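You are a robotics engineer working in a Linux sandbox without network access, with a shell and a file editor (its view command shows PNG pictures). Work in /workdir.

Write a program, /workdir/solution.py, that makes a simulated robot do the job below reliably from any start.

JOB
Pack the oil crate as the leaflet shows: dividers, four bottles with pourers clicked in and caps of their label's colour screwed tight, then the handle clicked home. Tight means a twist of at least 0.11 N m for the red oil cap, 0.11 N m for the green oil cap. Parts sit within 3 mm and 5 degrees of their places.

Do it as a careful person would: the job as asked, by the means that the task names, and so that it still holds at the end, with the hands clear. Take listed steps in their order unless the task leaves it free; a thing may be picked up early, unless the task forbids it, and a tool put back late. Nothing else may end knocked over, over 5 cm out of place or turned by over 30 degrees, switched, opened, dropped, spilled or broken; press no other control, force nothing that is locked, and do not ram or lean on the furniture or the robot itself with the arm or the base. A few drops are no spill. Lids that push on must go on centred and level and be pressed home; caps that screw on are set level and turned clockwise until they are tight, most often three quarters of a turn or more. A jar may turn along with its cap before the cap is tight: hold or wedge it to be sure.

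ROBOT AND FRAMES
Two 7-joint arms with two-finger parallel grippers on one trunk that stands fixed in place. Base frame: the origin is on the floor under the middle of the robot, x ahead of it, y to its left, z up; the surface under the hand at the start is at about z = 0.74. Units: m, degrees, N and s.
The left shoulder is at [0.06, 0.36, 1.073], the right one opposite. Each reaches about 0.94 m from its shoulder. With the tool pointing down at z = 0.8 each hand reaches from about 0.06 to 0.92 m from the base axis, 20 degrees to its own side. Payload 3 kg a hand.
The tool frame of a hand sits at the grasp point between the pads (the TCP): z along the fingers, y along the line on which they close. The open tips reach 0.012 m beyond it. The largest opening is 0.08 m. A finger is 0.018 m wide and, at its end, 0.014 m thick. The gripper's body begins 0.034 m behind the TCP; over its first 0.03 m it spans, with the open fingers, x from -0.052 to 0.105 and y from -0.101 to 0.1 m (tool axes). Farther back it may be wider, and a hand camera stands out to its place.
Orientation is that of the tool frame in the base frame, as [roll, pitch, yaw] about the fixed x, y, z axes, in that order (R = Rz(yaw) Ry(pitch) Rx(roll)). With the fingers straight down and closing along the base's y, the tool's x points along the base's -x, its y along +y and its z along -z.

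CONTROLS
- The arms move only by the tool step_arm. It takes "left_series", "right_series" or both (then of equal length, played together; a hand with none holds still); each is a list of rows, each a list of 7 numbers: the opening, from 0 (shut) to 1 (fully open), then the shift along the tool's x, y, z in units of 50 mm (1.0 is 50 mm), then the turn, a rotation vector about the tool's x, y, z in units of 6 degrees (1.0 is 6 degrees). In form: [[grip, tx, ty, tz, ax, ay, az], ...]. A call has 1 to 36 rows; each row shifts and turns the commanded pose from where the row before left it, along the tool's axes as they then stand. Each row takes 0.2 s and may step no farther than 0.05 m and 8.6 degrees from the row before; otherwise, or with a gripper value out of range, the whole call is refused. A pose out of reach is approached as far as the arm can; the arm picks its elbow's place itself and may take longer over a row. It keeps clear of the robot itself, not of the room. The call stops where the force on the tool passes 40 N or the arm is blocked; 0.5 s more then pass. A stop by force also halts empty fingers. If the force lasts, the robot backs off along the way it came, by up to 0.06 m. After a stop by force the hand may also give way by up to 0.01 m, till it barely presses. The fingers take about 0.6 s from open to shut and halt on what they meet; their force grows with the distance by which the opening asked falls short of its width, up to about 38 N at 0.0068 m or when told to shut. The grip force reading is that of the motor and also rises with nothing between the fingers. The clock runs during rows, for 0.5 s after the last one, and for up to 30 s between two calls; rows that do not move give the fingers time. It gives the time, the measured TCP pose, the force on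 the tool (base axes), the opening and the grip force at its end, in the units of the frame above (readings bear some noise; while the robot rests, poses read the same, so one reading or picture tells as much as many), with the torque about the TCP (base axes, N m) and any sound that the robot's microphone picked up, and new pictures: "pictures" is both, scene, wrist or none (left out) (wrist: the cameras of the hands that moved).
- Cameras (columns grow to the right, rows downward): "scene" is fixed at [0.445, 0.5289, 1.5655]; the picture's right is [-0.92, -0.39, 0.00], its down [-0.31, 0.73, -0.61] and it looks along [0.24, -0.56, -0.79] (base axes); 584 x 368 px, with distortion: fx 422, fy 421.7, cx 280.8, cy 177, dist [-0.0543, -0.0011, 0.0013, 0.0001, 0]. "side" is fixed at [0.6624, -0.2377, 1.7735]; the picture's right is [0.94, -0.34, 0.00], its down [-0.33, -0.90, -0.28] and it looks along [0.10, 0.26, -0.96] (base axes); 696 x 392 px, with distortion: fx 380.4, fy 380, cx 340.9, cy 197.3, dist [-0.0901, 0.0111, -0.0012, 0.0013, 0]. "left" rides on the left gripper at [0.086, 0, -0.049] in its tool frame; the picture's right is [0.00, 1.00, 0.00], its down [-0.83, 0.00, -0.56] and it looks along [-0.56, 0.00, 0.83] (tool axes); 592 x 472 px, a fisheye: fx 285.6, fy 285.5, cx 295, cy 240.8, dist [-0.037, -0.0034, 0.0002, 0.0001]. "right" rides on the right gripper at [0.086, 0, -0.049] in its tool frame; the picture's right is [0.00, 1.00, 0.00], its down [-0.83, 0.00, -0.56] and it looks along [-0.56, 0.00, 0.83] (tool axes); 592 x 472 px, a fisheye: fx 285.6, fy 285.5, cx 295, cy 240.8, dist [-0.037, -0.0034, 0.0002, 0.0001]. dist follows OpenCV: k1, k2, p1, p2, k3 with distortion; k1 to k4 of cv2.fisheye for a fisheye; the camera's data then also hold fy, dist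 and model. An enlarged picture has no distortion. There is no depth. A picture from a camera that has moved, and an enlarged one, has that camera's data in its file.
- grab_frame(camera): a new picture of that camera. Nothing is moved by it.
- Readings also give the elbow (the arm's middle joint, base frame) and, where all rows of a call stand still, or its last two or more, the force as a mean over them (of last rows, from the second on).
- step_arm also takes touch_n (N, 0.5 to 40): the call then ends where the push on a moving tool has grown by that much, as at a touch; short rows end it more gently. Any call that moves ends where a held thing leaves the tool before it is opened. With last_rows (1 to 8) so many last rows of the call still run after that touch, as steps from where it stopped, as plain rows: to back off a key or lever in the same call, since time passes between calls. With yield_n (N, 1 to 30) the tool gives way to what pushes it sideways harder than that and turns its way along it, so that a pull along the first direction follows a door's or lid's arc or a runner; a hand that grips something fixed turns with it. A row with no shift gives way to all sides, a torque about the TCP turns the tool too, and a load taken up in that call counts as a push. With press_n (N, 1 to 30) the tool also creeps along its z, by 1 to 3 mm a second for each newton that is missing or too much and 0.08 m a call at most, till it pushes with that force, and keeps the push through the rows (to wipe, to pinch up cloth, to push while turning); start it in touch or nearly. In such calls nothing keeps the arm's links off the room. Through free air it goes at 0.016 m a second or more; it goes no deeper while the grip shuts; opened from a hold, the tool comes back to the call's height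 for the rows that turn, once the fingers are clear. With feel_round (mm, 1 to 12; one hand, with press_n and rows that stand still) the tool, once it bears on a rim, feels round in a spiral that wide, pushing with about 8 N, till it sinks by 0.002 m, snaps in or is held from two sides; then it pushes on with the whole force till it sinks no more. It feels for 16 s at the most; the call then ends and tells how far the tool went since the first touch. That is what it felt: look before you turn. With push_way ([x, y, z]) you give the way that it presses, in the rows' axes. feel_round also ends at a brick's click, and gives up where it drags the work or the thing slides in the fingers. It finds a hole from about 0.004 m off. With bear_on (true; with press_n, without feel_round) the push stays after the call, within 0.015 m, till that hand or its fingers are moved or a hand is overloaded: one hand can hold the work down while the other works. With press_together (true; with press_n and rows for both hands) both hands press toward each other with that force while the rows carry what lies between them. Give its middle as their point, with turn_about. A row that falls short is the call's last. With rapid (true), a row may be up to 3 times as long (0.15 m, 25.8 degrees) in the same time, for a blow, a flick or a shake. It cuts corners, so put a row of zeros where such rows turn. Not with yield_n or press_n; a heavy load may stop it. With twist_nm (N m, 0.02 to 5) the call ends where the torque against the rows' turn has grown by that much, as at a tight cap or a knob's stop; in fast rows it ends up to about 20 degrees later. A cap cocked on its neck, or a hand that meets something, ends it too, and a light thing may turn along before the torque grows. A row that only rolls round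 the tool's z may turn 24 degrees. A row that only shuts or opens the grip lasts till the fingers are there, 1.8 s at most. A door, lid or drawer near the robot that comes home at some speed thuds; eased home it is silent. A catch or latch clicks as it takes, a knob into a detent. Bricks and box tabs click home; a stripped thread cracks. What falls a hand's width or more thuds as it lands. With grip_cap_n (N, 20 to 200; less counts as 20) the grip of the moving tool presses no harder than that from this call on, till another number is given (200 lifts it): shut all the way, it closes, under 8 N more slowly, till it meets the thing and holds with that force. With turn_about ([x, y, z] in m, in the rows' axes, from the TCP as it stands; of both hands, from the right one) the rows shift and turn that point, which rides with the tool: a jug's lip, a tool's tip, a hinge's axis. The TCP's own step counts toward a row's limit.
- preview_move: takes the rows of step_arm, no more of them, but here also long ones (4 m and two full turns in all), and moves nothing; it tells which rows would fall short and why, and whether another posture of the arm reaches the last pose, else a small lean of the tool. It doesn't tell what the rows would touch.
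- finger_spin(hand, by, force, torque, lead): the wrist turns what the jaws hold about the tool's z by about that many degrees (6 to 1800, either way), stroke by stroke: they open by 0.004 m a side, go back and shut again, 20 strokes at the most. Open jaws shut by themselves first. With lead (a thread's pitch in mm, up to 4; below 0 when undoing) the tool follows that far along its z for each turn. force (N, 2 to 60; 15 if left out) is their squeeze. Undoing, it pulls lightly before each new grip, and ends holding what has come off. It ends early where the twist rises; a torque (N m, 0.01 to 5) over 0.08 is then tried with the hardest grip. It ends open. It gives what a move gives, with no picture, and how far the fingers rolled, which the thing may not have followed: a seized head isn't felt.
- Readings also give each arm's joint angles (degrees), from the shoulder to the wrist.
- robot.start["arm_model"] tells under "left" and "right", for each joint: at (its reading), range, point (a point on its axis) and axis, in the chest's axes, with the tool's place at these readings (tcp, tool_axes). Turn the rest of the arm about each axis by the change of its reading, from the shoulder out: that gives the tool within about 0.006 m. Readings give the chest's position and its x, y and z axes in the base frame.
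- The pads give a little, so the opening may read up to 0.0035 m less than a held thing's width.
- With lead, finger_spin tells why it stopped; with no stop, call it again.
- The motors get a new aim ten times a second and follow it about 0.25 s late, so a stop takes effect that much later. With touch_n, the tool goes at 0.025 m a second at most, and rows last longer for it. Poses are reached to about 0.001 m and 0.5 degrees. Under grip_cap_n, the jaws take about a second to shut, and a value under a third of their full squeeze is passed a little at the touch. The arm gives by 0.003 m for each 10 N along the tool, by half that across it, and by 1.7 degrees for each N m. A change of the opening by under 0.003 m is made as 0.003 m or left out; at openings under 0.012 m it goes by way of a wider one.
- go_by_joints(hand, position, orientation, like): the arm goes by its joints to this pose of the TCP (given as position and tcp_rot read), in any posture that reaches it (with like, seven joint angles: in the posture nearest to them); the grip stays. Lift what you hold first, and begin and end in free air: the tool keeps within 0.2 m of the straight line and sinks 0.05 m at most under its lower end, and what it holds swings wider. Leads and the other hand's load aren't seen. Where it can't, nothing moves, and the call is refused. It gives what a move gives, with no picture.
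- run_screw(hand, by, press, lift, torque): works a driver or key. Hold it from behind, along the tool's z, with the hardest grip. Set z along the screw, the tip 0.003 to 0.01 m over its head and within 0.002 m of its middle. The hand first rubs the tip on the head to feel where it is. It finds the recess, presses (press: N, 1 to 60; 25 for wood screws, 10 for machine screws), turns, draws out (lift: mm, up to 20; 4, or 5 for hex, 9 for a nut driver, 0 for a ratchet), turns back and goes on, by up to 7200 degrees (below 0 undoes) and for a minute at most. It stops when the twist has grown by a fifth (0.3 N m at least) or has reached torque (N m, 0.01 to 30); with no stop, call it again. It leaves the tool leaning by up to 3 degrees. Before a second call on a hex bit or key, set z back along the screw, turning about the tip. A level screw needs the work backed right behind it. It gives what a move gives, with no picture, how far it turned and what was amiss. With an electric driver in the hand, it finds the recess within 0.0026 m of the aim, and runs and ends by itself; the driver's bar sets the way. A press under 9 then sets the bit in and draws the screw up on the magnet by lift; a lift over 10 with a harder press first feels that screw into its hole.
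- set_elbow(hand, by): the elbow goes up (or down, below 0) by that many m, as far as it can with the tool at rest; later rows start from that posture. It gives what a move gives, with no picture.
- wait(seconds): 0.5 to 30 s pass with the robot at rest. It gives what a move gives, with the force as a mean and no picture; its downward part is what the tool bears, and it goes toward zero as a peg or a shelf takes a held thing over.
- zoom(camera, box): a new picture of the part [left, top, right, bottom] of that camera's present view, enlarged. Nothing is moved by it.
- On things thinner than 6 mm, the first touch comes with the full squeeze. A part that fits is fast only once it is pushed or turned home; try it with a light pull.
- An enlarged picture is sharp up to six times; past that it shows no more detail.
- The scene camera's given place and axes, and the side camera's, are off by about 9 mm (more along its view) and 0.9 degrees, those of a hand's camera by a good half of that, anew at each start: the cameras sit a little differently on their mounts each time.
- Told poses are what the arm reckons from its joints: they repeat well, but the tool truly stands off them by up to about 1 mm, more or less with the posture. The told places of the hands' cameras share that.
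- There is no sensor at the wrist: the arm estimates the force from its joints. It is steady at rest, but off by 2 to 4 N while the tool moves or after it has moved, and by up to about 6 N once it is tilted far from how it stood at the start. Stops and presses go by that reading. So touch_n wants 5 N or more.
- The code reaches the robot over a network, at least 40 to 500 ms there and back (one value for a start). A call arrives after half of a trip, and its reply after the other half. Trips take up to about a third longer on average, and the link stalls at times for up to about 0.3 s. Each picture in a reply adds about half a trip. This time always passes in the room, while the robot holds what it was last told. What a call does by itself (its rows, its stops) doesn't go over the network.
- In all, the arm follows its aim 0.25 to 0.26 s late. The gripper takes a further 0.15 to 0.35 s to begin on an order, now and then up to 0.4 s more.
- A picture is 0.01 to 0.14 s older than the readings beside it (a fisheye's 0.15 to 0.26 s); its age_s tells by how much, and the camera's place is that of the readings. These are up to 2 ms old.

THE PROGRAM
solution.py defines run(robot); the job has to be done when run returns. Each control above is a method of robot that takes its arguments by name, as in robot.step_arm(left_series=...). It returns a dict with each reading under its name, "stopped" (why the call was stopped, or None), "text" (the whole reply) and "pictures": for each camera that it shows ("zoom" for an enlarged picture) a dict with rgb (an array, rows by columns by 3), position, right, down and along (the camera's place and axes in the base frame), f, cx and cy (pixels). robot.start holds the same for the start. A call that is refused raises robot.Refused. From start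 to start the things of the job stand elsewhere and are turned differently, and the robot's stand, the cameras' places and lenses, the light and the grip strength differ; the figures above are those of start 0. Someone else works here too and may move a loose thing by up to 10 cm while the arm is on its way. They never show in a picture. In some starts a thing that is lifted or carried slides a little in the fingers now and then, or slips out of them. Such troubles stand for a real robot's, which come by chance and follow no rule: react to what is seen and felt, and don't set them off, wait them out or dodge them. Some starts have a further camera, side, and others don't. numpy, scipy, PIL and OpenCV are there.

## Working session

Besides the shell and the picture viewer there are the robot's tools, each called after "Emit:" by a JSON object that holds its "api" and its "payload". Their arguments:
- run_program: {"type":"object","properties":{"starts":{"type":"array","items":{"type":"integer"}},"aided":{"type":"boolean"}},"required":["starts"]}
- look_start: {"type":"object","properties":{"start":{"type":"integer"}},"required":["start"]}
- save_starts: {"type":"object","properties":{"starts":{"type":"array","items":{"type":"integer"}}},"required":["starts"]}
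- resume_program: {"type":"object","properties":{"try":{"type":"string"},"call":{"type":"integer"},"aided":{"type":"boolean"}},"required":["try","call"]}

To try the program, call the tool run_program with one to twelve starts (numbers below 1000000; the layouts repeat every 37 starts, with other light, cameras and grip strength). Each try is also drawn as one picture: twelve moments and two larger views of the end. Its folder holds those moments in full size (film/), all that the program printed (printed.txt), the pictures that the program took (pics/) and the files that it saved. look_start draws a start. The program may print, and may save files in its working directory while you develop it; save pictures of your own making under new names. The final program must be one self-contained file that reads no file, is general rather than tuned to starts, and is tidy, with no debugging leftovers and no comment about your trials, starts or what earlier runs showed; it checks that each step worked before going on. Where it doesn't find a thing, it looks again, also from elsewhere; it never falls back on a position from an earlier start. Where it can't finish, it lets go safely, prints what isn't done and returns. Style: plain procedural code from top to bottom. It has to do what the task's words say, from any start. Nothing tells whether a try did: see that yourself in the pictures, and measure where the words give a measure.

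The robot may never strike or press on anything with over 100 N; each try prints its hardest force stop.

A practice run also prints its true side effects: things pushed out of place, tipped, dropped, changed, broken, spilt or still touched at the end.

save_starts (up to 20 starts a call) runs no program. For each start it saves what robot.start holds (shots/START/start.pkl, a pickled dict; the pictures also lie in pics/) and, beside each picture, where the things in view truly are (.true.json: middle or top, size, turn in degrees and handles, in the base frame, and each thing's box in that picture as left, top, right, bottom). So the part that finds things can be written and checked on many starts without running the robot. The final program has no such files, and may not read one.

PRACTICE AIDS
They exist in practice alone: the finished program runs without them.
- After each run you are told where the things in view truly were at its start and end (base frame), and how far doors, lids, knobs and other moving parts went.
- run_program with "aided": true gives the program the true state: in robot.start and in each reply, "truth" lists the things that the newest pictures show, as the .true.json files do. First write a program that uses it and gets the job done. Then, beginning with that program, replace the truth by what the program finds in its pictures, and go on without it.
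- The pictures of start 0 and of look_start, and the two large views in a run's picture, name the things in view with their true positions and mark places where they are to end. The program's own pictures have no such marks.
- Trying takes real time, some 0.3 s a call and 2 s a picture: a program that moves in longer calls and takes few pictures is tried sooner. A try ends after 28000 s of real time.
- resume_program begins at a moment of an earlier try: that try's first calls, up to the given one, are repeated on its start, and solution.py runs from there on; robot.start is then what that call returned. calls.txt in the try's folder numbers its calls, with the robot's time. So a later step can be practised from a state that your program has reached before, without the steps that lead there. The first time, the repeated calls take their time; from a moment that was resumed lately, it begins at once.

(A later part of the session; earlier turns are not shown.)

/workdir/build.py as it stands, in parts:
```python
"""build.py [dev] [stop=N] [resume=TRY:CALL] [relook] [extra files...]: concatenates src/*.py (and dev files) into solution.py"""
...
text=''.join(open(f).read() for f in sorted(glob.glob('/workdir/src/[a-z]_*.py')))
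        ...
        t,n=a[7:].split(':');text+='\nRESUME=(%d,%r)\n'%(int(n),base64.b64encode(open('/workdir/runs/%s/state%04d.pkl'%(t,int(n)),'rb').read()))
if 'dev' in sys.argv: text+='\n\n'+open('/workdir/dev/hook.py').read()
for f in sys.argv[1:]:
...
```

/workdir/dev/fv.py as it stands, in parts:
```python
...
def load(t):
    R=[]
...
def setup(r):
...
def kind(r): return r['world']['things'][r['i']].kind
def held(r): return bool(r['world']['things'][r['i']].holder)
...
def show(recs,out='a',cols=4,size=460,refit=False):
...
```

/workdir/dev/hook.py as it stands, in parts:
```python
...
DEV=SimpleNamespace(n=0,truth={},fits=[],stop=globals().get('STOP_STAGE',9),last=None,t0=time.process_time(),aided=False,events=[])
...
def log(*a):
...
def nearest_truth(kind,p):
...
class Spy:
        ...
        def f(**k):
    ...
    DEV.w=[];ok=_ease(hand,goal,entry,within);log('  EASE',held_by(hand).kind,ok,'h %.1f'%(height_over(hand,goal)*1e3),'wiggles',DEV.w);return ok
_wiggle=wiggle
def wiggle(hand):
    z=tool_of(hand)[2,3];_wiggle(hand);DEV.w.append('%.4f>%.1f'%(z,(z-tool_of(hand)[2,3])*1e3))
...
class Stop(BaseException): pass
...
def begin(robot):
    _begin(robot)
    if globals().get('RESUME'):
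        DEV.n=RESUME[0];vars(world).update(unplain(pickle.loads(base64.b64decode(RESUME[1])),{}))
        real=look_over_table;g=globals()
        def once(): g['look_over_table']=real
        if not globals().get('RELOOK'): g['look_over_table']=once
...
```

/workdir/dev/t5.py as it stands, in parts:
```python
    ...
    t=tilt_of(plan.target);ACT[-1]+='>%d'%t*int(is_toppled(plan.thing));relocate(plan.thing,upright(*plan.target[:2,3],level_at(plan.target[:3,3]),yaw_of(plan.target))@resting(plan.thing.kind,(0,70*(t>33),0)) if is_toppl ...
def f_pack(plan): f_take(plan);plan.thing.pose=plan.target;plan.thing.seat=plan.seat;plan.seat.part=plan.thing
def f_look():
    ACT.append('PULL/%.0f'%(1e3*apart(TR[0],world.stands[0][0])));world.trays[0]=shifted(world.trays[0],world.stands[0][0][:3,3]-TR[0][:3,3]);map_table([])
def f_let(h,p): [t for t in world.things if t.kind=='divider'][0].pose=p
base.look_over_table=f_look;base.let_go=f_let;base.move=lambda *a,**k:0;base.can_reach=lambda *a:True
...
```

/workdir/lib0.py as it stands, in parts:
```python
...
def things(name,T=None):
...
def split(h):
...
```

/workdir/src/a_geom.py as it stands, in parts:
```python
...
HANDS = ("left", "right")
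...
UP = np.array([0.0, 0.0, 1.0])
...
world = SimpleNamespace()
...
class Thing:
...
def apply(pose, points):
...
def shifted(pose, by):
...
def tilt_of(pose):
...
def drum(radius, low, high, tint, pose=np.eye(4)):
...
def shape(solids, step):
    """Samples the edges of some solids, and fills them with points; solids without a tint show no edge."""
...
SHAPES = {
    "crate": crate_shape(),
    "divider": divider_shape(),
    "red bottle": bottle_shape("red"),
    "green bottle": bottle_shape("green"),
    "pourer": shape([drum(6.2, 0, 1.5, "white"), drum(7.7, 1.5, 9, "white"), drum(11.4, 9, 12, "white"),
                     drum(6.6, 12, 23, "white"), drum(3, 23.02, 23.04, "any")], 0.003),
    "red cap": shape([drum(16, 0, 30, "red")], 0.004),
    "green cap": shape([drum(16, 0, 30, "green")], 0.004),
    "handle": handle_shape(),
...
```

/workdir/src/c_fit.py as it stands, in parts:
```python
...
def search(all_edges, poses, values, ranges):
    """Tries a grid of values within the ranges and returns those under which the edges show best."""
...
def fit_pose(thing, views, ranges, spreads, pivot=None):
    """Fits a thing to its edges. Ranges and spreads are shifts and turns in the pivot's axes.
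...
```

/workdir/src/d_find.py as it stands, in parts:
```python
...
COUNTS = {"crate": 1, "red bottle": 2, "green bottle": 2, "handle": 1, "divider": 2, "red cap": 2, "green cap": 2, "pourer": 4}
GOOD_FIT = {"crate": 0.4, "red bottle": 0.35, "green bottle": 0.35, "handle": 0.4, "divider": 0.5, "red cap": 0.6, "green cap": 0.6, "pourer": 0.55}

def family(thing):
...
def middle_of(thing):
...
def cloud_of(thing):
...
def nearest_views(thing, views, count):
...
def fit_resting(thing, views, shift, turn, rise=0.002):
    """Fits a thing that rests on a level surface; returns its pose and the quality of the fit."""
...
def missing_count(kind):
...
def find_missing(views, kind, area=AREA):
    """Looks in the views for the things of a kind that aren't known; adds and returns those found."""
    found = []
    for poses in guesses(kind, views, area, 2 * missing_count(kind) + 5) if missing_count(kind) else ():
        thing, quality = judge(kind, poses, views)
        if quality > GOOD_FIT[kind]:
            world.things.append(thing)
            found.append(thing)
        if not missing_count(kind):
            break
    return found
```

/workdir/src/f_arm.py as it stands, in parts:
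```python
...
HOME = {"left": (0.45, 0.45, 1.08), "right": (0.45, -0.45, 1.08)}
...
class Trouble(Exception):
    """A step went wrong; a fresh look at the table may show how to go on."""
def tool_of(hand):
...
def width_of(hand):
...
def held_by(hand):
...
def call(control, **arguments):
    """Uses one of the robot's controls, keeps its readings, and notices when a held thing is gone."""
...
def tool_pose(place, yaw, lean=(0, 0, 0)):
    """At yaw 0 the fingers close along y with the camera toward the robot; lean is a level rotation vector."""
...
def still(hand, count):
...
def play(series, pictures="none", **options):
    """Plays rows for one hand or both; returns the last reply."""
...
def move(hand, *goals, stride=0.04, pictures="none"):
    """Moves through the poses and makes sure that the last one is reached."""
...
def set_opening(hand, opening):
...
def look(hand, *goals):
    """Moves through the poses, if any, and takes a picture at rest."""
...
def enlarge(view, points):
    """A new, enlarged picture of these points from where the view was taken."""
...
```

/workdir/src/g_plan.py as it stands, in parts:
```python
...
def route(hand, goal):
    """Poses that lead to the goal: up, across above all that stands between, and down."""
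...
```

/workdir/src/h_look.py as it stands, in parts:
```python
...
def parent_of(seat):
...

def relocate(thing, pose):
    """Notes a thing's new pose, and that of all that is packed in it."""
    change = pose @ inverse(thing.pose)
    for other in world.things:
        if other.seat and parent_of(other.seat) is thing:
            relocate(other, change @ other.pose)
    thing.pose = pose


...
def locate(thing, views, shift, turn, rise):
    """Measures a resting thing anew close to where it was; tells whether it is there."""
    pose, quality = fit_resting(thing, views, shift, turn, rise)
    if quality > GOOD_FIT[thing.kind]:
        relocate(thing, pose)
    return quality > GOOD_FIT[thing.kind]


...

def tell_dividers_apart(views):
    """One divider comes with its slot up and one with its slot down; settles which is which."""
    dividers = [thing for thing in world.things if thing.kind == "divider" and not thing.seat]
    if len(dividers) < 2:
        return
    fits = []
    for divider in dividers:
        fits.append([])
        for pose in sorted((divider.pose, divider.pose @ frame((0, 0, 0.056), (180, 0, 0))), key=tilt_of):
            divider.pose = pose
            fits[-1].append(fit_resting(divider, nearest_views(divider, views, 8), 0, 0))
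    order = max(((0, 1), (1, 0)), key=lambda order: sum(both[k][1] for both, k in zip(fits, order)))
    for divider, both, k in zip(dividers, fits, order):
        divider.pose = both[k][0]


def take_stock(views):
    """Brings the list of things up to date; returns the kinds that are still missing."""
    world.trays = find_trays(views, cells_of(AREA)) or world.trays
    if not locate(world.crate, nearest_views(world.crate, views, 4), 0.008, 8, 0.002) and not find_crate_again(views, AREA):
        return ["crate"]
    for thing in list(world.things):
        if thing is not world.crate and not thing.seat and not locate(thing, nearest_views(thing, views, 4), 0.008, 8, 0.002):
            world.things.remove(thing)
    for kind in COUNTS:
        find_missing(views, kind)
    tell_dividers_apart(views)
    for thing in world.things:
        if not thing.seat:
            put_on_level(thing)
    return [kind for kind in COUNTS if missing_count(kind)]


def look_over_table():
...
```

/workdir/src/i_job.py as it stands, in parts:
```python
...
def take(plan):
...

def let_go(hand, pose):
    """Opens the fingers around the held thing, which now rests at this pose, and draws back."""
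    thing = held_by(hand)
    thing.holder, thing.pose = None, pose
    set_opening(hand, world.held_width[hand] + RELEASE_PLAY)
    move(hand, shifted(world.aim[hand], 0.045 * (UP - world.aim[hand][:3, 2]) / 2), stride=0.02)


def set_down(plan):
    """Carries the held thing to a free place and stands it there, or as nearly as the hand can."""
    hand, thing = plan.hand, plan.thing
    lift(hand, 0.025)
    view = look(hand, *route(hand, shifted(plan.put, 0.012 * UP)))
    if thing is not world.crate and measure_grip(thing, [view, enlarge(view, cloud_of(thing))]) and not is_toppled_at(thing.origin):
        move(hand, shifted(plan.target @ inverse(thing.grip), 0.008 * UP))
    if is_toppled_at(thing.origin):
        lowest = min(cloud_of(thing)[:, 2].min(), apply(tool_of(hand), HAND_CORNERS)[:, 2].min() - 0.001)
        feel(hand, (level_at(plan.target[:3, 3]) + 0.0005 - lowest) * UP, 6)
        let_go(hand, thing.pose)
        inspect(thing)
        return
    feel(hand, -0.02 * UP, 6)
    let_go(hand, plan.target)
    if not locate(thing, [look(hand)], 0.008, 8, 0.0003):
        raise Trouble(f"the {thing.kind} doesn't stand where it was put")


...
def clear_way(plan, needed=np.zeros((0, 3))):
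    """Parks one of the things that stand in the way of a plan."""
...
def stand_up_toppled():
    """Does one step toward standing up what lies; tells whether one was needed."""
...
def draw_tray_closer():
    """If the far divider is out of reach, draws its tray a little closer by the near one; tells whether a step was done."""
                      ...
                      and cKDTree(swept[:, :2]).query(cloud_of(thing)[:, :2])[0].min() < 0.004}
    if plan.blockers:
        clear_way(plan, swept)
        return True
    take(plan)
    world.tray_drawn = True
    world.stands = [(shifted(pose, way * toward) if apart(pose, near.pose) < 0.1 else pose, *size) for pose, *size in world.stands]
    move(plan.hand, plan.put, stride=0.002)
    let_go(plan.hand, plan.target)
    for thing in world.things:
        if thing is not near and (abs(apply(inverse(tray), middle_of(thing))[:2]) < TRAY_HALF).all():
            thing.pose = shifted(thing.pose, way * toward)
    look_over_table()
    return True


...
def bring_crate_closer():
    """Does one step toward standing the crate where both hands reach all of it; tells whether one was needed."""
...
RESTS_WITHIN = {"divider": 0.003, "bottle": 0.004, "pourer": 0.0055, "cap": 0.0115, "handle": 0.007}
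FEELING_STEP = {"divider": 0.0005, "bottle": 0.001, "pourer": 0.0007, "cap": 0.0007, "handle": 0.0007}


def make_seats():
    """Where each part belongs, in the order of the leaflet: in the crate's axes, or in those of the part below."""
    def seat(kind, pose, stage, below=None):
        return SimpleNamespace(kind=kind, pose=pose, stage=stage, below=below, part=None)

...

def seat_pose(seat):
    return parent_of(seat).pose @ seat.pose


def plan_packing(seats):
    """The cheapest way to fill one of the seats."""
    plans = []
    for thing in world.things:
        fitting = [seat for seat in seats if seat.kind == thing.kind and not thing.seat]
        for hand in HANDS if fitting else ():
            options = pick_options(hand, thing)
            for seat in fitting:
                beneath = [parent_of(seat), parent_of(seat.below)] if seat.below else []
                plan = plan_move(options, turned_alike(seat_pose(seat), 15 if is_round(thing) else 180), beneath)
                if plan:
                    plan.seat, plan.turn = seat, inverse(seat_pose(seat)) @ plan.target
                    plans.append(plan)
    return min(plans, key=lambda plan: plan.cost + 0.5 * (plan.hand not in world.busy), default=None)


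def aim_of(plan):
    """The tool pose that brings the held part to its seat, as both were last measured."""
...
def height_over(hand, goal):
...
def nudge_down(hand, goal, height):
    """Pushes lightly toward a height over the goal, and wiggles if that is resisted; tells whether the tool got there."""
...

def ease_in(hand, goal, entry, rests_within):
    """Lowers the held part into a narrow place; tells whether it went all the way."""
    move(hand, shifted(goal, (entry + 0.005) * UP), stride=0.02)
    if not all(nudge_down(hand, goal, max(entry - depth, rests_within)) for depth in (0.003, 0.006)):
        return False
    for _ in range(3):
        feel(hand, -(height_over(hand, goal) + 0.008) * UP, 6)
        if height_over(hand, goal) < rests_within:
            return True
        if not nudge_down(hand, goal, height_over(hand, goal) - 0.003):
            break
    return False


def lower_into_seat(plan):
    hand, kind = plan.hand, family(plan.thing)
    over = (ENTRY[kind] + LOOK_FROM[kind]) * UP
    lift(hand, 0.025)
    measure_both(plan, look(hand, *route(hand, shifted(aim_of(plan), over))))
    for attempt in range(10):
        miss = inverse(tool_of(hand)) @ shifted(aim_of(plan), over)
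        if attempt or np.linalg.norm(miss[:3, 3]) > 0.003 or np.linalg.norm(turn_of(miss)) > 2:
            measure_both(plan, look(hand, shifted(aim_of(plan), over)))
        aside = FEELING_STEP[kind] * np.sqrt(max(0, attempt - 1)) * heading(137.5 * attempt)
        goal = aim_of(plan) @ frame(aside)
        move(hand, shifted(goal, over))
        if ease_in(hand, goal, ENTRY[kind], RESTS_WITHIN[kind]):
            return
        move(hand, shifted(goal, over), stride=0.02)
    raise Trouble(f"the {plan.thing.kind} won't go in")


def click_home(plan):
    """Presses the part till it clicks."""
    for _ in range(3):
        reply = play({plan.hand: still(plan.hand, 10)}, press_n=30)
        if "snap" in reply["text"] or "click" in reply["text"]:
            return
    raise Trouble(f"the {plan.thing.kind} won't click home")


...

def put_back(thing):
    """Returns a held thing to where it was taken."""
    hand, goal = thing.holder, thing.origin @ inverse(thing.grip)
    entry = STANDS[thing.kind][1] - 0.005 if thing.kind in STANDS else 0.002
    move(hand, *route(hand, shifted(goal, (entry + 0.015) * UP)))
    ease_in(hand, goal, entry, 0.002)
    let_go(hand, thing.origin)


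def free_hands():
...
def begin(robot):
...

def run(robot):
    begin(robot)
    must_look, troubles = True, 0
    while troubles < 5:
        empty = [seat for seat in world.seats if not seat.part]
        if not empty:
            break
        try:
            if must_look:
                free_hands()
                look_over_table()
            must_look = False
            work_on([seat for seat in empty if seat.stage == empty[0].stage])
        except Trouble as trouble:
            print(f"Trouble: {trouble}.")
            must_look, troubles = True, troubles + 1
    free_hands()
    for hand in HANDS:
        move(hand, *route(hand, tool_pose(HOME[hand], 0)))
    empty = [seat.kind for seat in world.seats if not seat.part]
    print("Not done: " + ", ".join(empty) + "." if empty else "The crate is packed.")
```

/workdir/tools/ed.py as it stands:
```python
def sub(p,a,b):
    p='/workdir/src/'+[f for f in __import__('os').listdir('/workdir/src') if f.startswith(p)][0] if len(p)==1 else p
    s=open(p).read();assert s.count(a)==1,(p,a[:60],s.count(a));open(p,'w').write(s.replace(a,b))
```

View /workdir/view/a.png

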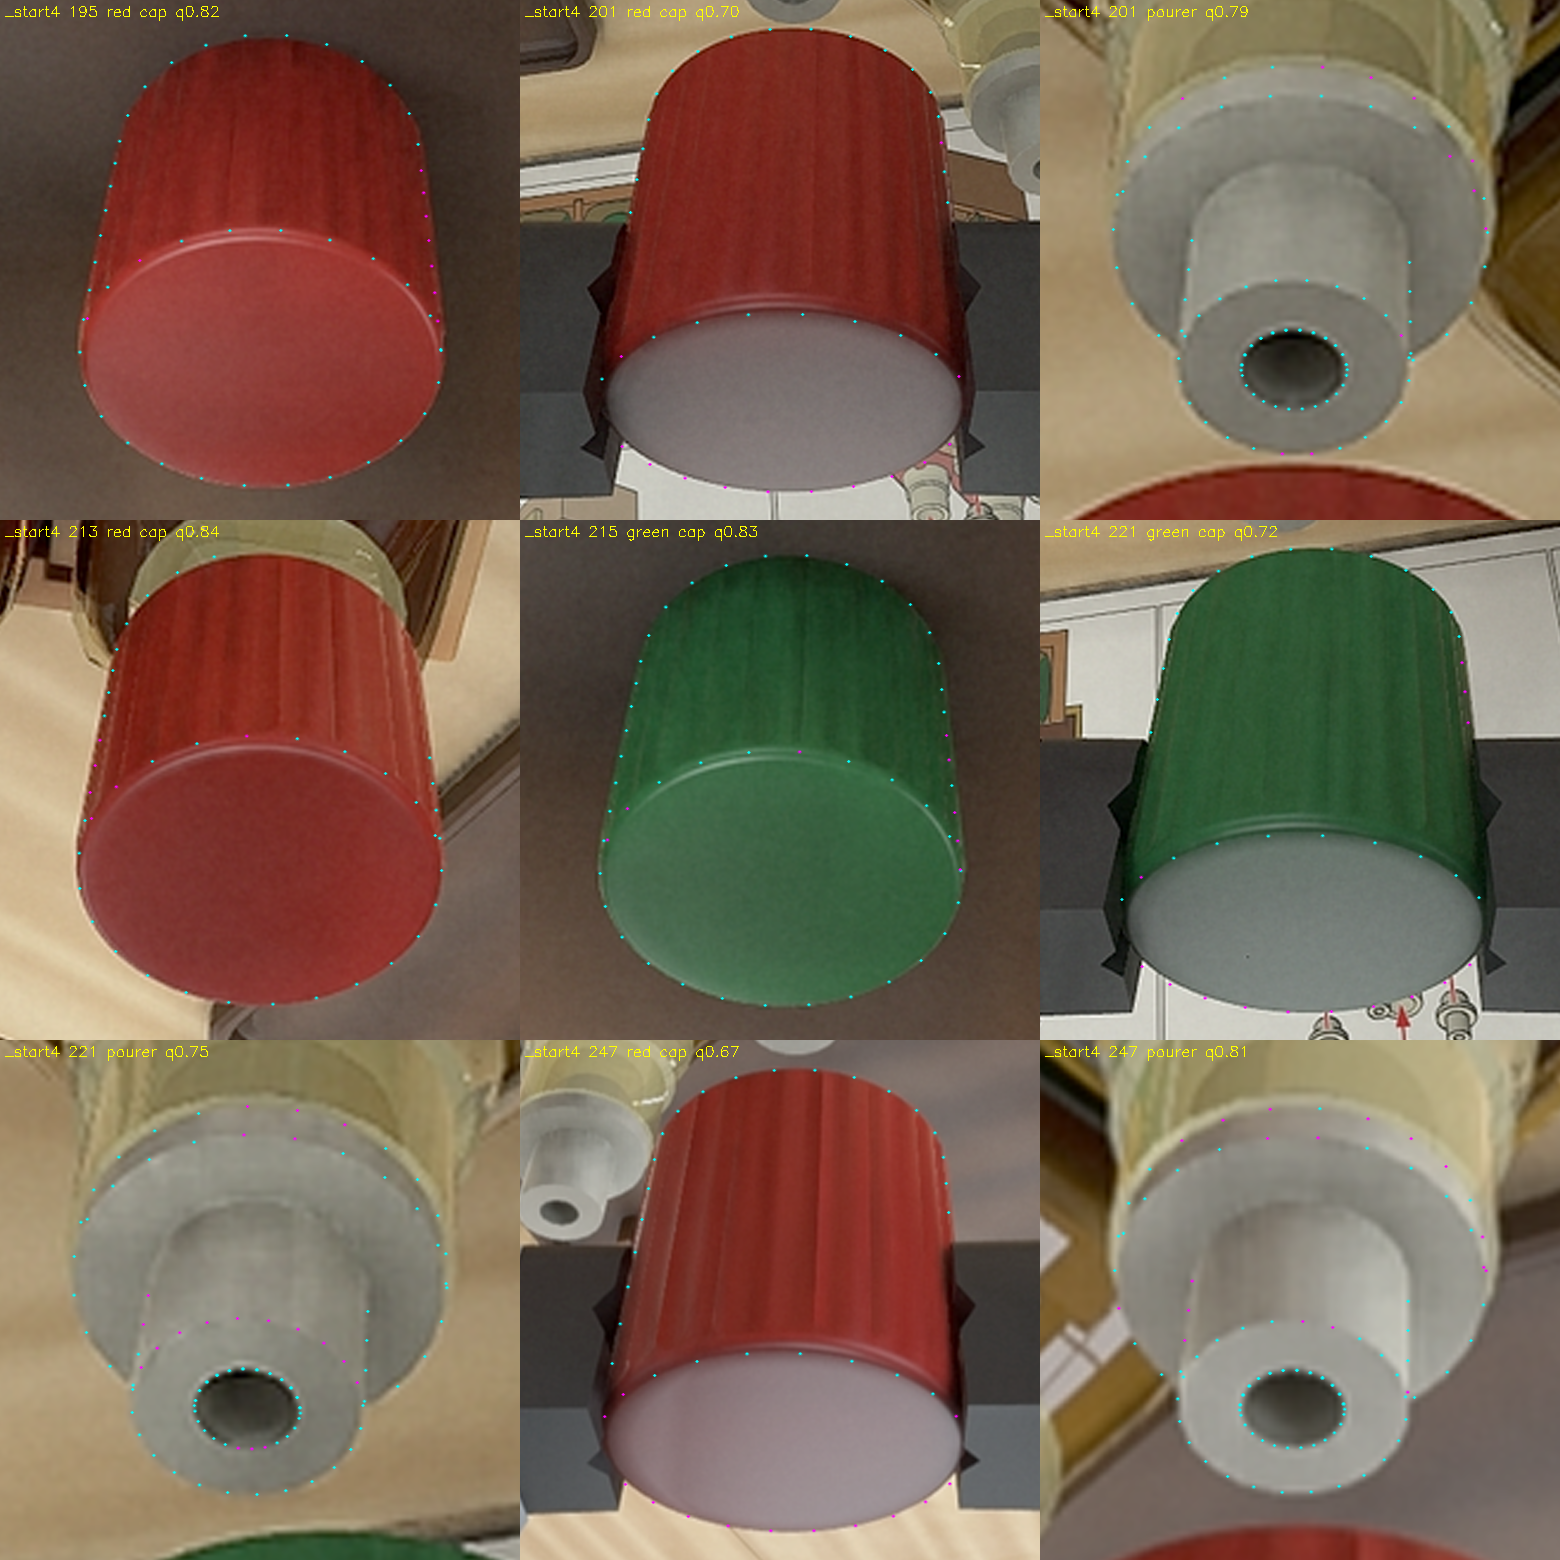

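```bash
cd /workdir/dev && cat > t9.py <<'E'
from fv import *
R=load('026_start4')
def trial(fam):
    out=[]
    for r in R:
        if kind(r).endswith(fam) and held(r):
            t,vs=setup(r);g,q,n=fit_pose(t,vs,*r['args']);P=vs[0].tool@g
            tr=min([x for x in r['truth'] if fam in x['name']],key=lambda x:np.linalg.norm(x['centre']-P[:3,3]))
            out.append('%.1f(%.1f/%s) q%.2f'%(np.degrees(g[0,2]),tilt_of(P),tr['tilt'],q))
    return ' '.join(out)
for rb,hb,rt in ((16,29,15.2),(16,29,15),(16,28.7,15),(15.8,29,15),(16,29.3,15.3)):
    for c in ('red','green'): SHAPES[c+' cap']=shape([drum(rb,0,hb,c),drum(rt,hb,30,'any')],.004)
    print(rb,hb,rt,trial('cap'))
print(trial('pourer'))
for h in (22.6,23.4):
    SHAPES['pourer']=shape([drum(6.2, 0, 1.5, "white"), drum(7.7, 1.5, 9, "white"), drum(11.4, 9, 12, "white"), drum(6.6, 12, h, "white"), drum(3, h+.02, h+.04, "any")], 0.003);print(h,trial('pourer'))
show([r for r in R if kind(r)=='pourer' and held(r)][1:4],'a',3,400)
E
python t9.py
```

```text
16 29 15.2 -0.2(0.2/0) q0.90 -0.2(0.3/0) q0.88 -0.0(1.8/2) q0.88 0.2(0.4/0) q0.90
16 29 15 0.1(0.1/0) q0.89 0.3(0.2/0) q0.88 0.1(1.9/2) q0.87 0.5(0.7/0) q0.85
16 28.7 15 -0.2(0.2/0) q0.87 -0.2(0.3/0) q0.87 -0.2(1.6/2) q0.84 0.3(0.7/0) q0.82
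15.8 29 15 0.0(0.1/0) q0.90 0.1(0.1/0) q0.87 0.1(1.9/2) q0.88 0.5(0.6/0) q0.90
16 29.3 15.3 0.1(0.4/0) q0.85 -0.4(0.6/0) q0.83 -1.7(0.5/2) q0.80 -0.1(0.7/0) q0.86
-1.8(1.9/1) q0.71 -1.6(0.5/2) q0.70 -1.3(1.1/1) q0.67 -1.6(1.5/0) q0.62 -0.9(0.7/0) q0.65
22.6 -2.0(2.1/1) q0.69 -2.0(0.1/2) q0.68 -1.7(1.5/1) q0.67 -2.0(1.8/0) q0.61 -1.2(1.0/0) q0.64
23.4 -1.6(1.8/1) q0.72 -1.3(0.8/2) q0.70 -1.1(1.0/1) q0.68 -1.7(1.6/0) q0.62 -0.4(0.3/0) q0.65
```

View /workdir/view/a.png

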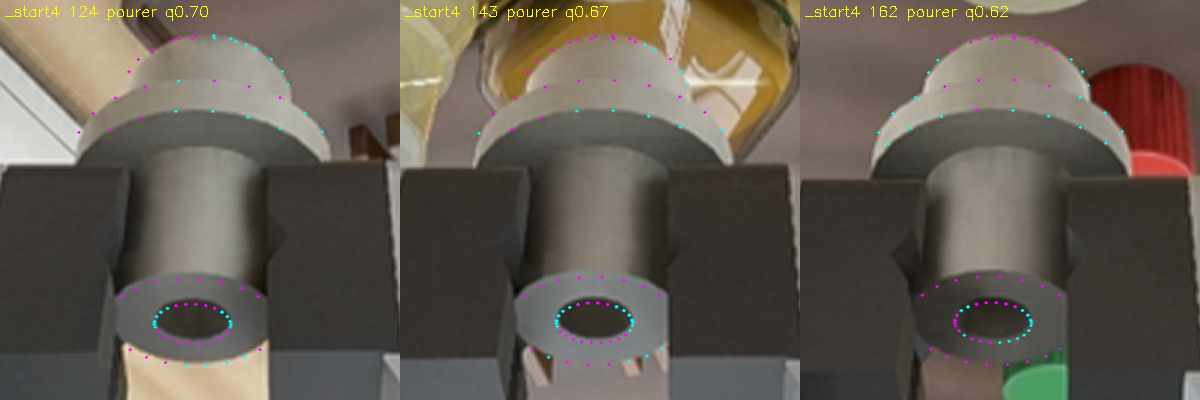

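```bash
cd /workdir/dev && sed -i '/^for rb/,$d' t9.py && cat >> t9.py <<'E'
for rb,hb,rt in ((16,29,15.1),(16,29,15.3)):
    for c in ('red','green'): SHAPES[c+' cap']=shape([drum(rb,0,hb,c),drum(rt,hb,30,c)],.004)
    print(rb,hb,rt,trial('cap'))
SHAPES['pourer']=shape([drum(6.2, 0, 1.5, "white"), drum(7.7, 1.5, 9, "white"), drum(11.4, 9, 12, "white"), drum(6.6, 12, 23, "any"), drum(3, 23.02, 23.04, "any")], 0.003);print(trial('pourer'))
SHAPES['pourer']=shape([drum(7.7, 1.5, 9, "white"), drum(11.4, 9, 12, "white"), drum(6.6, 12, 23, "white"), drum(3, 23.02, 23.04, "any"),drum(6.2, 0, 1.5, None)], 0.003);print(trial('pourer'))
E
python t9.py
```

```text
16 29 15.1 0.1(0.1/0) q0.65 0.4(0.3/0) q0.68 0.1(1.8/2) q0.67 0.5(0.6/0) q0.60
16 29 15.3 -0.2(0.3/0) q0.65 -0.3(0.4/0) q0.67 -0.1(1.7/2) q0.66 0.2(0.4/0) q0.62
-1.7(1.9/1) q0.79 -1.5(0.6/2) q0.80 -1.1(0.9/1) q0.71 -0.9(0.8/0) q0.75 -0.8(0.6/0) q0.77
-1.3(1.5/1) q0.71 -1.3(0.7/2) q0.70 -0.9(0.7/1) q0.69 -1.5(1.4/0) q0.64 -0.4(0.3/0) q0.64
```

```bash
cd /workdir && PYTHONPATH=tools python - <<'E'
from ed import sub
sub('a','shape([drum(6.2, 0, 1.5, "white"), drum(7.7','shape([drum(6.2, 0, 1.5, None), drum(7.7')
sub('a','shape([drum(16, 0, 30, "red")], 0.004)','shape([drum(16, 0, 29, "red"), drum(15.2, 29, 30, "red")], 0.004)')
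sub('a','shape([drum(16, 0, 30, "green")], 0.004)','shape([drum(16, 0, 29, "green"), drum(15.2, 29, 30, "green")], 0.004)')
sub('h','''    pose, quality = fit_resting(thing, views, shift, turn, rise)
    if quality > GOOD_FIT[thing.kind]:
''','''    pose, quality = fit_resting(thing, views, shift, turn, rise)
    if quality < CLEAR_FIT[family(thing)]:
        pose, quality = max((pose, quality + 0.03), fit_resting(thing, views, 2.5 * shift, 2.5 * turn, rise), key=lambda fit: fit[1])
    if quality > GOOD_FIT[thing.kind]:
''')
s=open('src/d_find.py').read()
a=s.index('GOOD_FIT = ');b=s.index('\n',a)
s=s[:a]+'''
# The quality of a fit from which on a thing counts as seen, and that from which on no better fit is looked for.
GOOD_FIT = {"crate": 0.45, "bottle": 0.35, "handle": 0.4, "divider": 0.5, "cap": 0.55, "pourer": 0.55}
CLEAR_FIT = {"crate": 0.72, "bottle": 0.45, "handle": 0.55, "divider": 0.65, "cap": 0.7, "pourer": 0.7}'''+s[b:]
s=s.replace('if quality > GOOD_FIT[kind]:','if thing and quality > GOOD_FIT[family(thing)]:')
open('src/d_find.py','w').write(s)
s=open('src/h_look.py').read().replace('GOOD_FIT[thing.kind]','GOOD_FIT[family(thing)]');open('src/h_look.py','w').write(s)
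sub('h','''def relocate(thing, pose):''','''def seat_pose(seat):
    return parent_of(seat).pose @ seat.pose


def open_seats():
    """The seats of the present step that still need work."""
    seats = [seat for seat in world.seats if not seat.done]
    return [seat for seat in seats if seat.stage == seats[0].stage]


def relocate(thing, pose):''')
sub('i','''def seat_pose(seat):
    return parent_of(seat).pose @ seat.pose


''','')
sub('i','below=below, part=None)','below=below, part=None, done=False)')
sub('i','''        fitting = [seat for seat in seats if seat.kind == thing.kind and not thing.seat]
''','''        fitting = [seat for seat in seats if seat.kind == thing.kind and (seat.part is thing or not (seat.part or thing.seat))]
''')
sub('i','''def plan_packing(seats):
    """The cheapest way to fill one of the seats."""
    plans = []
''','''def plan_packing(seats):
    """The cheapest way to fill one of the seats, or to go on with a part that is in its seat but not yet fast."""
    plans = []
''')
s=open('src/i_job.py').read()
a=s.index('def click_home');b=s.index('def put_back')
s=s[:a]+'''def click_home(hand):
    """Presses the held part into its seat; tells whether it was heard to click."""
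    return any("snap" in play({hand: still(hand, 10)}, press_n=30)["text"] for _ in range(2))


def screw_tight(hand):
    """Turns the held cap down its thread; tells whether the twist rose to the one asked for."""
    play({hand: [[0, 0, 0, 0, 0, 0, 1.2]] * 4}, press_n=5)
    held_by(hand).holder = None
    for turn in (1500, 500):
        stopped = call("finger_spin", hand=hand, by=turn, force=20, torque=CAP_TWIST, lead=3)["stopped"]
        if stopped:
            break
    world.opening[hand] = width_of(hand)
    return "torque asked for" in (stopped or "")


def is_home(hand, seat):
    """Looks at a part that was just let go; tells whether it sits right in its seat."""
    view = look(hand)
    views = [view, enlarge(view, cloud_of(seat.part))]
    if not (locate(world.crate, [view], 0.006, 4, 0.001) and locate(seat.part, views, 0.004, 4, 0.003)):
        raise Trouble(f"the {seat.kind} isn't seen in its place")
    miss = middle_of(seat.part) - apply(seat_pose(seat), SHAPES[seat.kind].middle)
    return np.linalg.norm(miss[:2]) < 0.005 and miss[2] < 0.003


def pack(plan):
    hand, thing, seat = plan.hand, plan.thing, plan.seat
    again = seat.part is thing
    take(plan)
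    if not again:
        lower_into_seat(plan)
        thing.seat, seat.part = seat, thing
    if family(thing) == "cap":
        fast = tilt_of(tool_of(hand)) > 178.5 and screw_tight(hand)
    elif family(thing) in ("pourer", "handle"):
        fast = click_home(hand) or again
    else:
        fast = not again or push_down(hand, aim_of(plan), RESTS_WITHIN[family(thing)])
    height = 0 if fast else max(0, height_over(hand, aim_of(plan)))
    let_go(hand, thing, shifted(seat_pose(seat) @ plan.turn, height * UP))
    seat.done = is_home(hand, seat) and fast
    if again and not seat.done:
        raise Trouble(f"the {thing.kind} isn't fast in its place")


def work_on(seats):
    """Does the next thing that brings one of these seats closer to being done."""
    if stand_up_toppled() or draw_tray_closer() or bring_crate_closer():
        return
    plan = plan_packing([seat for seat in seats if seat.part] or seats)
    if not plan:
        raise Trouble(f"no way is found to pack a {seats[0].kind}")
    if plan.blockers:
        clear_way(plan)
    else:
        pack(plan)


'''+s[b:]
open('src/i_job.py','w').write(s)
sub('i','''def ease_in(hand, goal, entry, rests_within):
    """Lowers the held part into a narrow place; tells whether it went all the way."""
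    move(hand, shifted(goal, (entry + 0.005) * UP), stride=0.02)
    if not all(nudge_down(hand, goal, max(entry - depth, rests_within)) for depth in (0.003, 0.006)):
        return False
    for _ in range(3):
''','''def push_down(hand, goal, rests_within):
    """Feels down toward the goal, with a wiggle where the part sticks; tells whether it got there."""
    for _ in range(3):
''')
sub('i','''def lower_into_seat(plan):''','''def ease_in(hand, goal, entry, rests_within):
    """Lowers the held part into a narrow place; tells whether it went all the way."""
    move(hand, shifted(goal, (entry + 0.005) * UP), stride=0.02)
    return (all(nudge_down(hand, goal, max(entry - depth, rests_within)) for depth in (0.003, 0.006))
            and push_down(hand, goal, rests_within))


def lower_into_seat(plan):''')
sub('i','''def let_go(hand, pose):
    """Opens the fingers around the held thing, which now rests at this pose, and draws back."""
    thing = held_by(hand)
''','''def let_go(hand, thing, pose):
    """Opens the fingers around a thing that now rests at this pose, and draws back."""
''')
sub('i','        let_go(hand, thing.pose)\n','        let_go(hand, thing, thing.pose)\n')
sub('i','    let_go(hand, plan.target)\n','    let_go(hand, thing, plan.target)\n')
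sub('i','let_go(plan.hand, plan.target)','let_go(plan.hand, near, plan.target)')
sub('i','let_go(hand, thing.origin)','let_go(hand, thing, thing.origin)')
sub('i','''FEELING_STEP = {"divider": 0.0005, "bottle": 0.001, "pourer": 0.0007, "cap": 0.0007, "handle": 0.0007}
''','''FEELING_STEP = {"divider": 0.0005, "bottle": 0.001, "pourer": 0.0007, "cap": 0.0007, "handle": 0.0007}

# In N m: well above the 0.11 that counts as tight.
CAP_TWIST = 0.25
''')
s=open('src/i_job.py').read()
a=s.index('def run(robot)')
s=s[:a]+'''def run(robot):
    begin(robot)
    must_look, troubles = True, 0
    while open_seats() and troubles < 5:
        try:
            if must_look:
                free_hands()
                look_over_table()
            must_look = False
            work_on(open_seats())
        except Trouble as trouble:
            print(f"Trouble: {trouble}.")
            must_look, troubles = True, troubles + 1
    free_hands()
    for hand in HANDS:
        move(hand, *route(hand, tool_pose(HOME[hand], 0)))
    undone = [seat.kind for seat in world.seats if not seat.done]
    print("Not done: " + ", ".join(undone) + "." if undone else "The crate is packed.")
'''
open('src/i_job.py','w').write(s)
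sub('h','''        if thing is not world.crate and not thing.seat and not locate(thing, nearest_views(thing, views, 4), 0.008, 8, 0.002):
            world.things.remove(thing)
    for kind in COUNTS:
        find_missing(views, kind)
''','''        settled = thing is world.crate or (thing.seat and thing.seat.done)
        if not settled and not locate(thing, nearest_views(thing, views, 4), 0.008, 8, 0.002):
            world.things.remove(thing)
            if thing.seat:
                thing.seat.part = None
    for kind in COUNTS:
        find_missing(views, kind)
    for seat in open_seats():
        if not seat.part and missing_count(seat.kind):
            find_in_seat(seat, views)
''')
sub('h','''def tell_dividers_apart(views):''','''def find_in_seat(seat, views):
    """Looks whether a missing part has dropped into this seat."""
    thing, fits = Thing(seat.kind, None, seat=seat), []
    for height in (0, 0.005, 0.01, 0.015):
        thing.pose = shifted(seat_pose(seat), height * UP)
        fits.append(fit_resting(thing, nearest_views(thing, views, 4), 0.002, 2, 0.003))
    thing.pose, quality = max(fits, key=lambda fit: fit[1])
    if quality > GOOD_FIT[family(thing)]:
        seat.part = thing
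        world.things.append(thing)


def tell_dividers_apart(views):''')
sub('/workdir/dev/hook.py','_wiggle=wiggle\n','''_home=is_home
def is_home(hand,seat):
    ok=_home(hand,seat);c=nearest_truth('crate',middle_of(world.crate));log('  HOME',seat.kind,ok,((middle_of(seat.part)-apply(seat_pose(seat),SHAPES[seat.kind].middle))*1e3).round(1),c and (c['centre'][:2],c['yaw']));return ok
_wiggle=wiggle
''')
sub('/workdir/dev/hook.py','''        real=look_over_table''','''        for x in world.seats: x.done=getattr(x,'done',bool(x.part))
        real=look_over_table''')
E
sed -i 's/def f_let(h,p)/def f_let(h,t,p)/; s/plan.seat.part=plan.thing$/plan.seat.part=plan.thing;plan.seat.done=True/' dev/t5.py
cat > dev/x5.py <<'E'
_st=screw_tight
def screw_tight(hand):
    ok=_st(hand);log('TEXT',DEV.text[-420:].replace('\n',' / '))
    def rep(tag):
        r=world.robot.grab_frame(camera=hand);p=tool_of(hand)[:3,3]
        c=min([t for t in r['truth'] if 'cap' in t['name']],key=lambda t:np.linalg.norm(t['centre']-p));b=min([t for t in r['truth'] if 'bottle' in t['name']],key=lambda t:np.linalg.norm(t['centre']-p))
        log(tag,'tool',world.reading[hand+'_tcp_rot'][2],'T',world.reading[hand+'_torque'],'cap',c['yaw'],'bottle',b['yaw'],'crate',nearest_truth('crate',p)['yaw'])
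    rep('open');set_opening(hand,0);rep('shut')
    for d in [-2]*14+[2]*16:
        play({hand:[[0,0,0,0,0,0,d/6]]+still(hand,2)});rep('turn %d'%d)
    raise Stop()
E
python build.py dev resume=026_start4:193 dev/x5.py
```

```text
1892 lines
```

Emit:
{"api": "resume_program", "payload": {"try": "026_start4", "call": 193, "aided": true}}

```text
start 4: the program ran to its end; ended at 568 s after 82 calls; force stops 0; side effects: oil cap0 is still touched; picture: runs/027_start4/film.png
truly, at the start (base frame, m): oil gift crate middle [0.633, 0.044, 0.773], turned 124.0 degrees; slotted divider middle [0.695, 0.285, 0.773], turned -90.0 degrees; slotted divider middle [0.74, 0.285, 0.773], turned -90.0 degrees; sesame oil bottle middle [0.646, 0.31, 0.809], turned 94.0 degrees; sesame oil bottle middle [0.603, -0.271, 0.809], turned -91.0 degrees; perilla oil bottle middle [0.588, 0.21, 0.809], turned -28.0 degrees; perilla oil bottle middle [0.618, -0.14, 0.809], turned 92.0 degrees; oil pourer middle [0.539, 0.432, 0.751], turned -157.0 degrees; red oil cap middle [0.516, 0.223, 0.76], turned -102.0 degrees; oil pourer middle [0.533, -0.247, 0.756], turned -91.0 degrees; red oil cap middle [0.511, -0.177, 0.76], turned -134.0 degrees; oil pourer middle [0.452, 0.236, 0.751], turned 53.0 degrees; green oil cap middle [0.505, 0.33, 0.76], turned 169.0 degrees; oil pourer middle [0.564, -0.181, 0.756], turned 153.0 degrees; green oil cap middle [0.472, -0.363, 0.755], turned -43.0 degrees; crate handle middle [0.714, -0.224, 0.825], turned -91.0 degrees
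truly, at the end (base frame, m): oil gift crate middle [0.637, 0.046, 0.773], turned 120.0 degrees; slotted divider middle [0.637, 0.046, 0.776], turned -60.0 degrees; slotted divider middle [0.637, 0.046, 0.776], turned -150.0 degrees; sesame oil bottle middle [0.6, 0.055, 0.812], turned 120.0 degrees; sesame oil bottle middle [0.627, 0.009, 0.812], turned -64.0 degrees; perilla oil bottle middle [0.673, 0.037, 0.812], turned -60.0 degrees; perilla oil bottle middle [0.647, 0.082, 0.812], turned 120.0 degrees; oil pourer middle [0.647, 0.082, 0.879], turned -164.0 degrees; red oil cap middle [0.627, 0.009, 0.879], turned -123.0 degrees; oil pourer middle [0.673, 0.037, 0.879], turned -92.0 degrees; red oil cap middle [0.511, -0.177, 0.76], turned -134.0 degrees; oil pourer middle [0.6, 0.055, 0.879], turned -28.0 degrees; green oil cap middle [0.505, 0.33, 0.76], turned 169.0 degrees; oil pourer middle [0.627, 0.009, 0.879], turned -167.0 degrees; green oil cap middle [0.472, -0.363, 0.755], turned -43.0 degrees; crate handle middle [0.714, -0.224, 0.825], turned -91.0 degrees
VERDICT 15 5
```

```bash
cd /workdir; cut -c1-330 runs/027_start4/log.txt | tail -42 | sed 's/^[0-9]* [0-9]*s //'
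```

```text
  width 0.0306
  grip red cap True q 0.65 n 114 change [0.5 0.  0.2] [0.2 0.3 0. ] err [-0.1  0.8  0.3] yaw 0.0 tilt 0.5/0
  locate crate True q 0.82 n 205 moved [ 0.   0.2 -0.1] err [-0.1  1.3 -0.3] yaw -0.5 tilt 0.0/0
  locate pourer True q 0.84 n 202 moved [ 0.6 -1.1 -0.4] err [ 0.5  0.2 -0.4] yaw 0.0 tilt 0.0/0
    l  {'touch_n': 6} [0.6295, 0.0084, 0.9008] [179.7, 0.3, 168.1] F [0.2, 0.1, -0.6] w 0.0306 ['stopped in row 2 (left hand): TOUCH']
  EASE red cap True h 9.5 wiggles []
    l  {'press_n': 5} [0.6298, 0.0081, 0.9005] [179.8, 0.2, 139.3] F [-1.2, 1.1, 6.6] w 0.0306 []
    l finger_spin {'hand': 'left', 'by': 1500, 'force': 20, 'torque': 0.25, 'lead': 3} [0.6272, 0.0092, 0.8956] [179.6, -1.0, 15.3] F [-1.3, -1.1, -0.9] w 0.0477 ['fingers rolled: 1054.0', 'strokes: 8', 'stopped: the twist at the wrist rose to the torque asked for']
TEXT t_mean force: [0.26, -0.43, 1.43] / right_torque: [0.13, 0.07, -0.02] / right_gripper_width: 0.0217 / right_grip_force: 0.1 / right_joint angles: [-43.6, -29.7, 28.0, 143.3, 14.7, 64.4, -25.4] / right_elbow: [0.0192, -0.268, 1.3839] / chest position: [-0.0001, -0.0, 1.073] / chest axes: [[1.0, 0.0, 0.0], [0.0, 1.0,
open tool 15.3 T [0.06, -0.19, -0.04] cap -119.0 bottle -61.0 crate 122.0
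shut tool 15.3 T [0.09, -0.19, -0.03] cap -119.0 bottle -61.0 crate 122.0
turn -2 tool 17.1 T [-0.02, -0.1, 0.0] cap -117.0 bottle -59.0 crate 122.0
turn -2 tool 19.1 T [0.0, -0.27, 0.04] cap -115.0 bottle -57.0 crate 122.0
turn -2 tool 20.9 T [-0.05, -0.17, 0.02] cap -114.0 bottle -56.0 crate 122.0
turn -2 tool 23.0 T [-0.06, 0.04, -0.11] cap -111.0 bottle -54.0 crate 122.0
turn -2 tool 24.8 T [0.08, 0.07, -0.15] cap -110.0 bottle -54.0 crate 122.0
turn -2 tool 26.9 T [-0.06, -0.06, -0.18] cap -108.0 bottle -54.0 crate 122.0
turn -2 tool 28.8 T [0.0, -0.17, -0.24] cap -106.0 bottle -54.0 crate 122.0
turn -2 tool 31.0 T [-0.07, 0.08, -0.23] cap -104.0 bottle -54.0 crate 122.0
turn -2 tool 32.8 T [0.06, 0.06, -0.17] cap -102.0 bottle -54.0 crate 122.0
turn -2 tool 35.1 T [0.14, 0.04, -0.24] cap -99.0 bottle -54.0 crate 122.0
turn -2 tool 37.1 T [0.13, 0.03, -0.22] cap -98.0 bottle -54.0 crate 122.0
turn -2 tool 38.9 T [0.02, -0.04, -0.12] cap -96.0 bottle -54.0 crate 122.0
turn -2 tool 40.9 T [0.15, 0.02, -0.09] cap -94.0 bottle -54.0 crate 122.0
turn -2 tool 42.8 T [0.06, -0.12, -0.11] cap -92.0 bottle -54.0 crate 122.0
turn 2 tool 41.3 T [0.11, -0.12, -0.12] cap -93.0 bottle -55.0 crate 122.0
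turn 2 tool 39.3 T [0.19, -0.07, -0.19] cap -95.0 bottle -57.0 crate 122.0
turn 2 tool 37.3 T [0.0, -0.12, -0.02] cap -97.0 bottle -59.0 crate 122.0
turn 2 tool 35.3 T [-0.06, -0.09, -0.02] cap -99.0 bottle -61.0 crate 122.0
turn 2 tool 33.4 T [0.04, 0.13, -0.02] cap -101.0 bottle -62.0 crate 122.0
turn 2 tool 31.3 T [-0.02, -0.04, -0.04] cap -103.0 bottle -62.0 crate 122.0
turn 2 tool 29.5 T [-0.09, -0.13, -0.04] cap -105.0 bottle -62.0 crate 122.0
turn 2 tool 27.6 T [0.07, -0.19, 0.0] cap -107.0 bottle -62.0 crate 122.0
turn 2 tool 25.3 T [-0.03, -0.17, 0.12] cap -109.0 bottle -62.0 crate 122.0
turn 2 tool 23.5 T [0.1, 0.0, 0.14] cap -111.0 bottle -62.0 crate 122.0
turn 2 tool 21.5 T [0.03, 0.03, 0.09] cap -113.0 bottle -62.0 crate 122.0
turn 2 tool 19.7 T [-0.01, 0.05, 0.12] cap -115.0 bottle -62.0 crate 122.0
turn 2 tool 17.6 T [-0.11, -0.06, 0.12] cap -117.0 bottle -62.0 crate 122.0
turn 2 tool 15.4 T [-0.05, 0.01, 0.18] cap -119.0 bottle -62.0 crate 122.0
turn 2 tool 14.0 T [-0.09, 0.03, 0.34] cap -121.0 bottle -62.0 crate 122.0
turn 2 tool 12.0 T [-0.06, -0.03, 0.45] cap -123.0 bottle -64.0 crate 120.0
VERDICT 15 ['red bottle [-0. -0.  0.] y-4 t0', 'red cap OUT', 'green cap OUT', 'green cap OUT', 'handle OUT']
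```

```bash
cd /workdir && PYTHONPATH=tools python - <<'E'
from ed import sub
sub('i','''    world.opening[hand] = width_of(hand)
    return "torque asked for" in (stopped or "")
''','''    set_opening(hand, 0)
    play({hand: [[0, 0, 0, 0, 0, 0, -0.2]] * 2})
    return "torque asked for" in (stopped or "")
''')
sub('i','''    """Turns the held cap down its thread; tells whether the twist rose to the one asked for."""
''','''    """Turns the held cap down its thread; tells whether the twist rose to the one asked for.

    The bottle turns along till it wedges in its cell, so it is turned back toward the middle of that play.
    """
''')
E
cat > tools/sm.py <<'E'
"""sm.py RUN: one-glance summary of the tries of a run"""
import sys,glob,re
for d in sorted(glob.glob('/workdir/runs/%s_*'%sys.argv[1])):
    try: L=open(d+'/log.txt').read().split('\n')
    except OSError: continue
    out=[]
    for l in L:
        m=re.match(r'(\d+) (\d+)s\s+(.*)',l)
        if not m:
            if 'Error' in l: out.append(l[:150])
            continue
        n,t,x=m.groups()
        if x.startswith(('TROUBLE','VERDICT','cannot')): out.append(n+' '+x[:150])
        elif x.startswith('EASE') and ('False' in x or not x.endswith('[]')): out.append(n+' '+x[:70])
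        elif x.startswith('HOME') and 'False' in x: out.append(n+' '+x[:60])
        elif x.startswith('STOCK') and not x.startswith('STOCK missing [] []'): out.append(n+' '+x[:130])
        elif x.startswith('INSPECT'): out.append(n+' '+x[:100])
        elif x.startswith('grip'):
            c=re.search(r'change \[(.*?)\] \[(.*?)\]',x);a,b=[[abs(float(v)) for v in g.split()] for g in c.groups()]
            if max(a)>3.5 or max(b)>3: out.append(n+' '+x[:120])
        elif 'heard' in x and 'snap' not in x: out.append(n+' '+x[x.index('heard')-1:][:60])
    print(d.split('/')[-1],t+'s:',' | '.join(re.sub(r'\s+',' ',o) for o in out))
E
python build.py dev
```

```text
1881 lines
```

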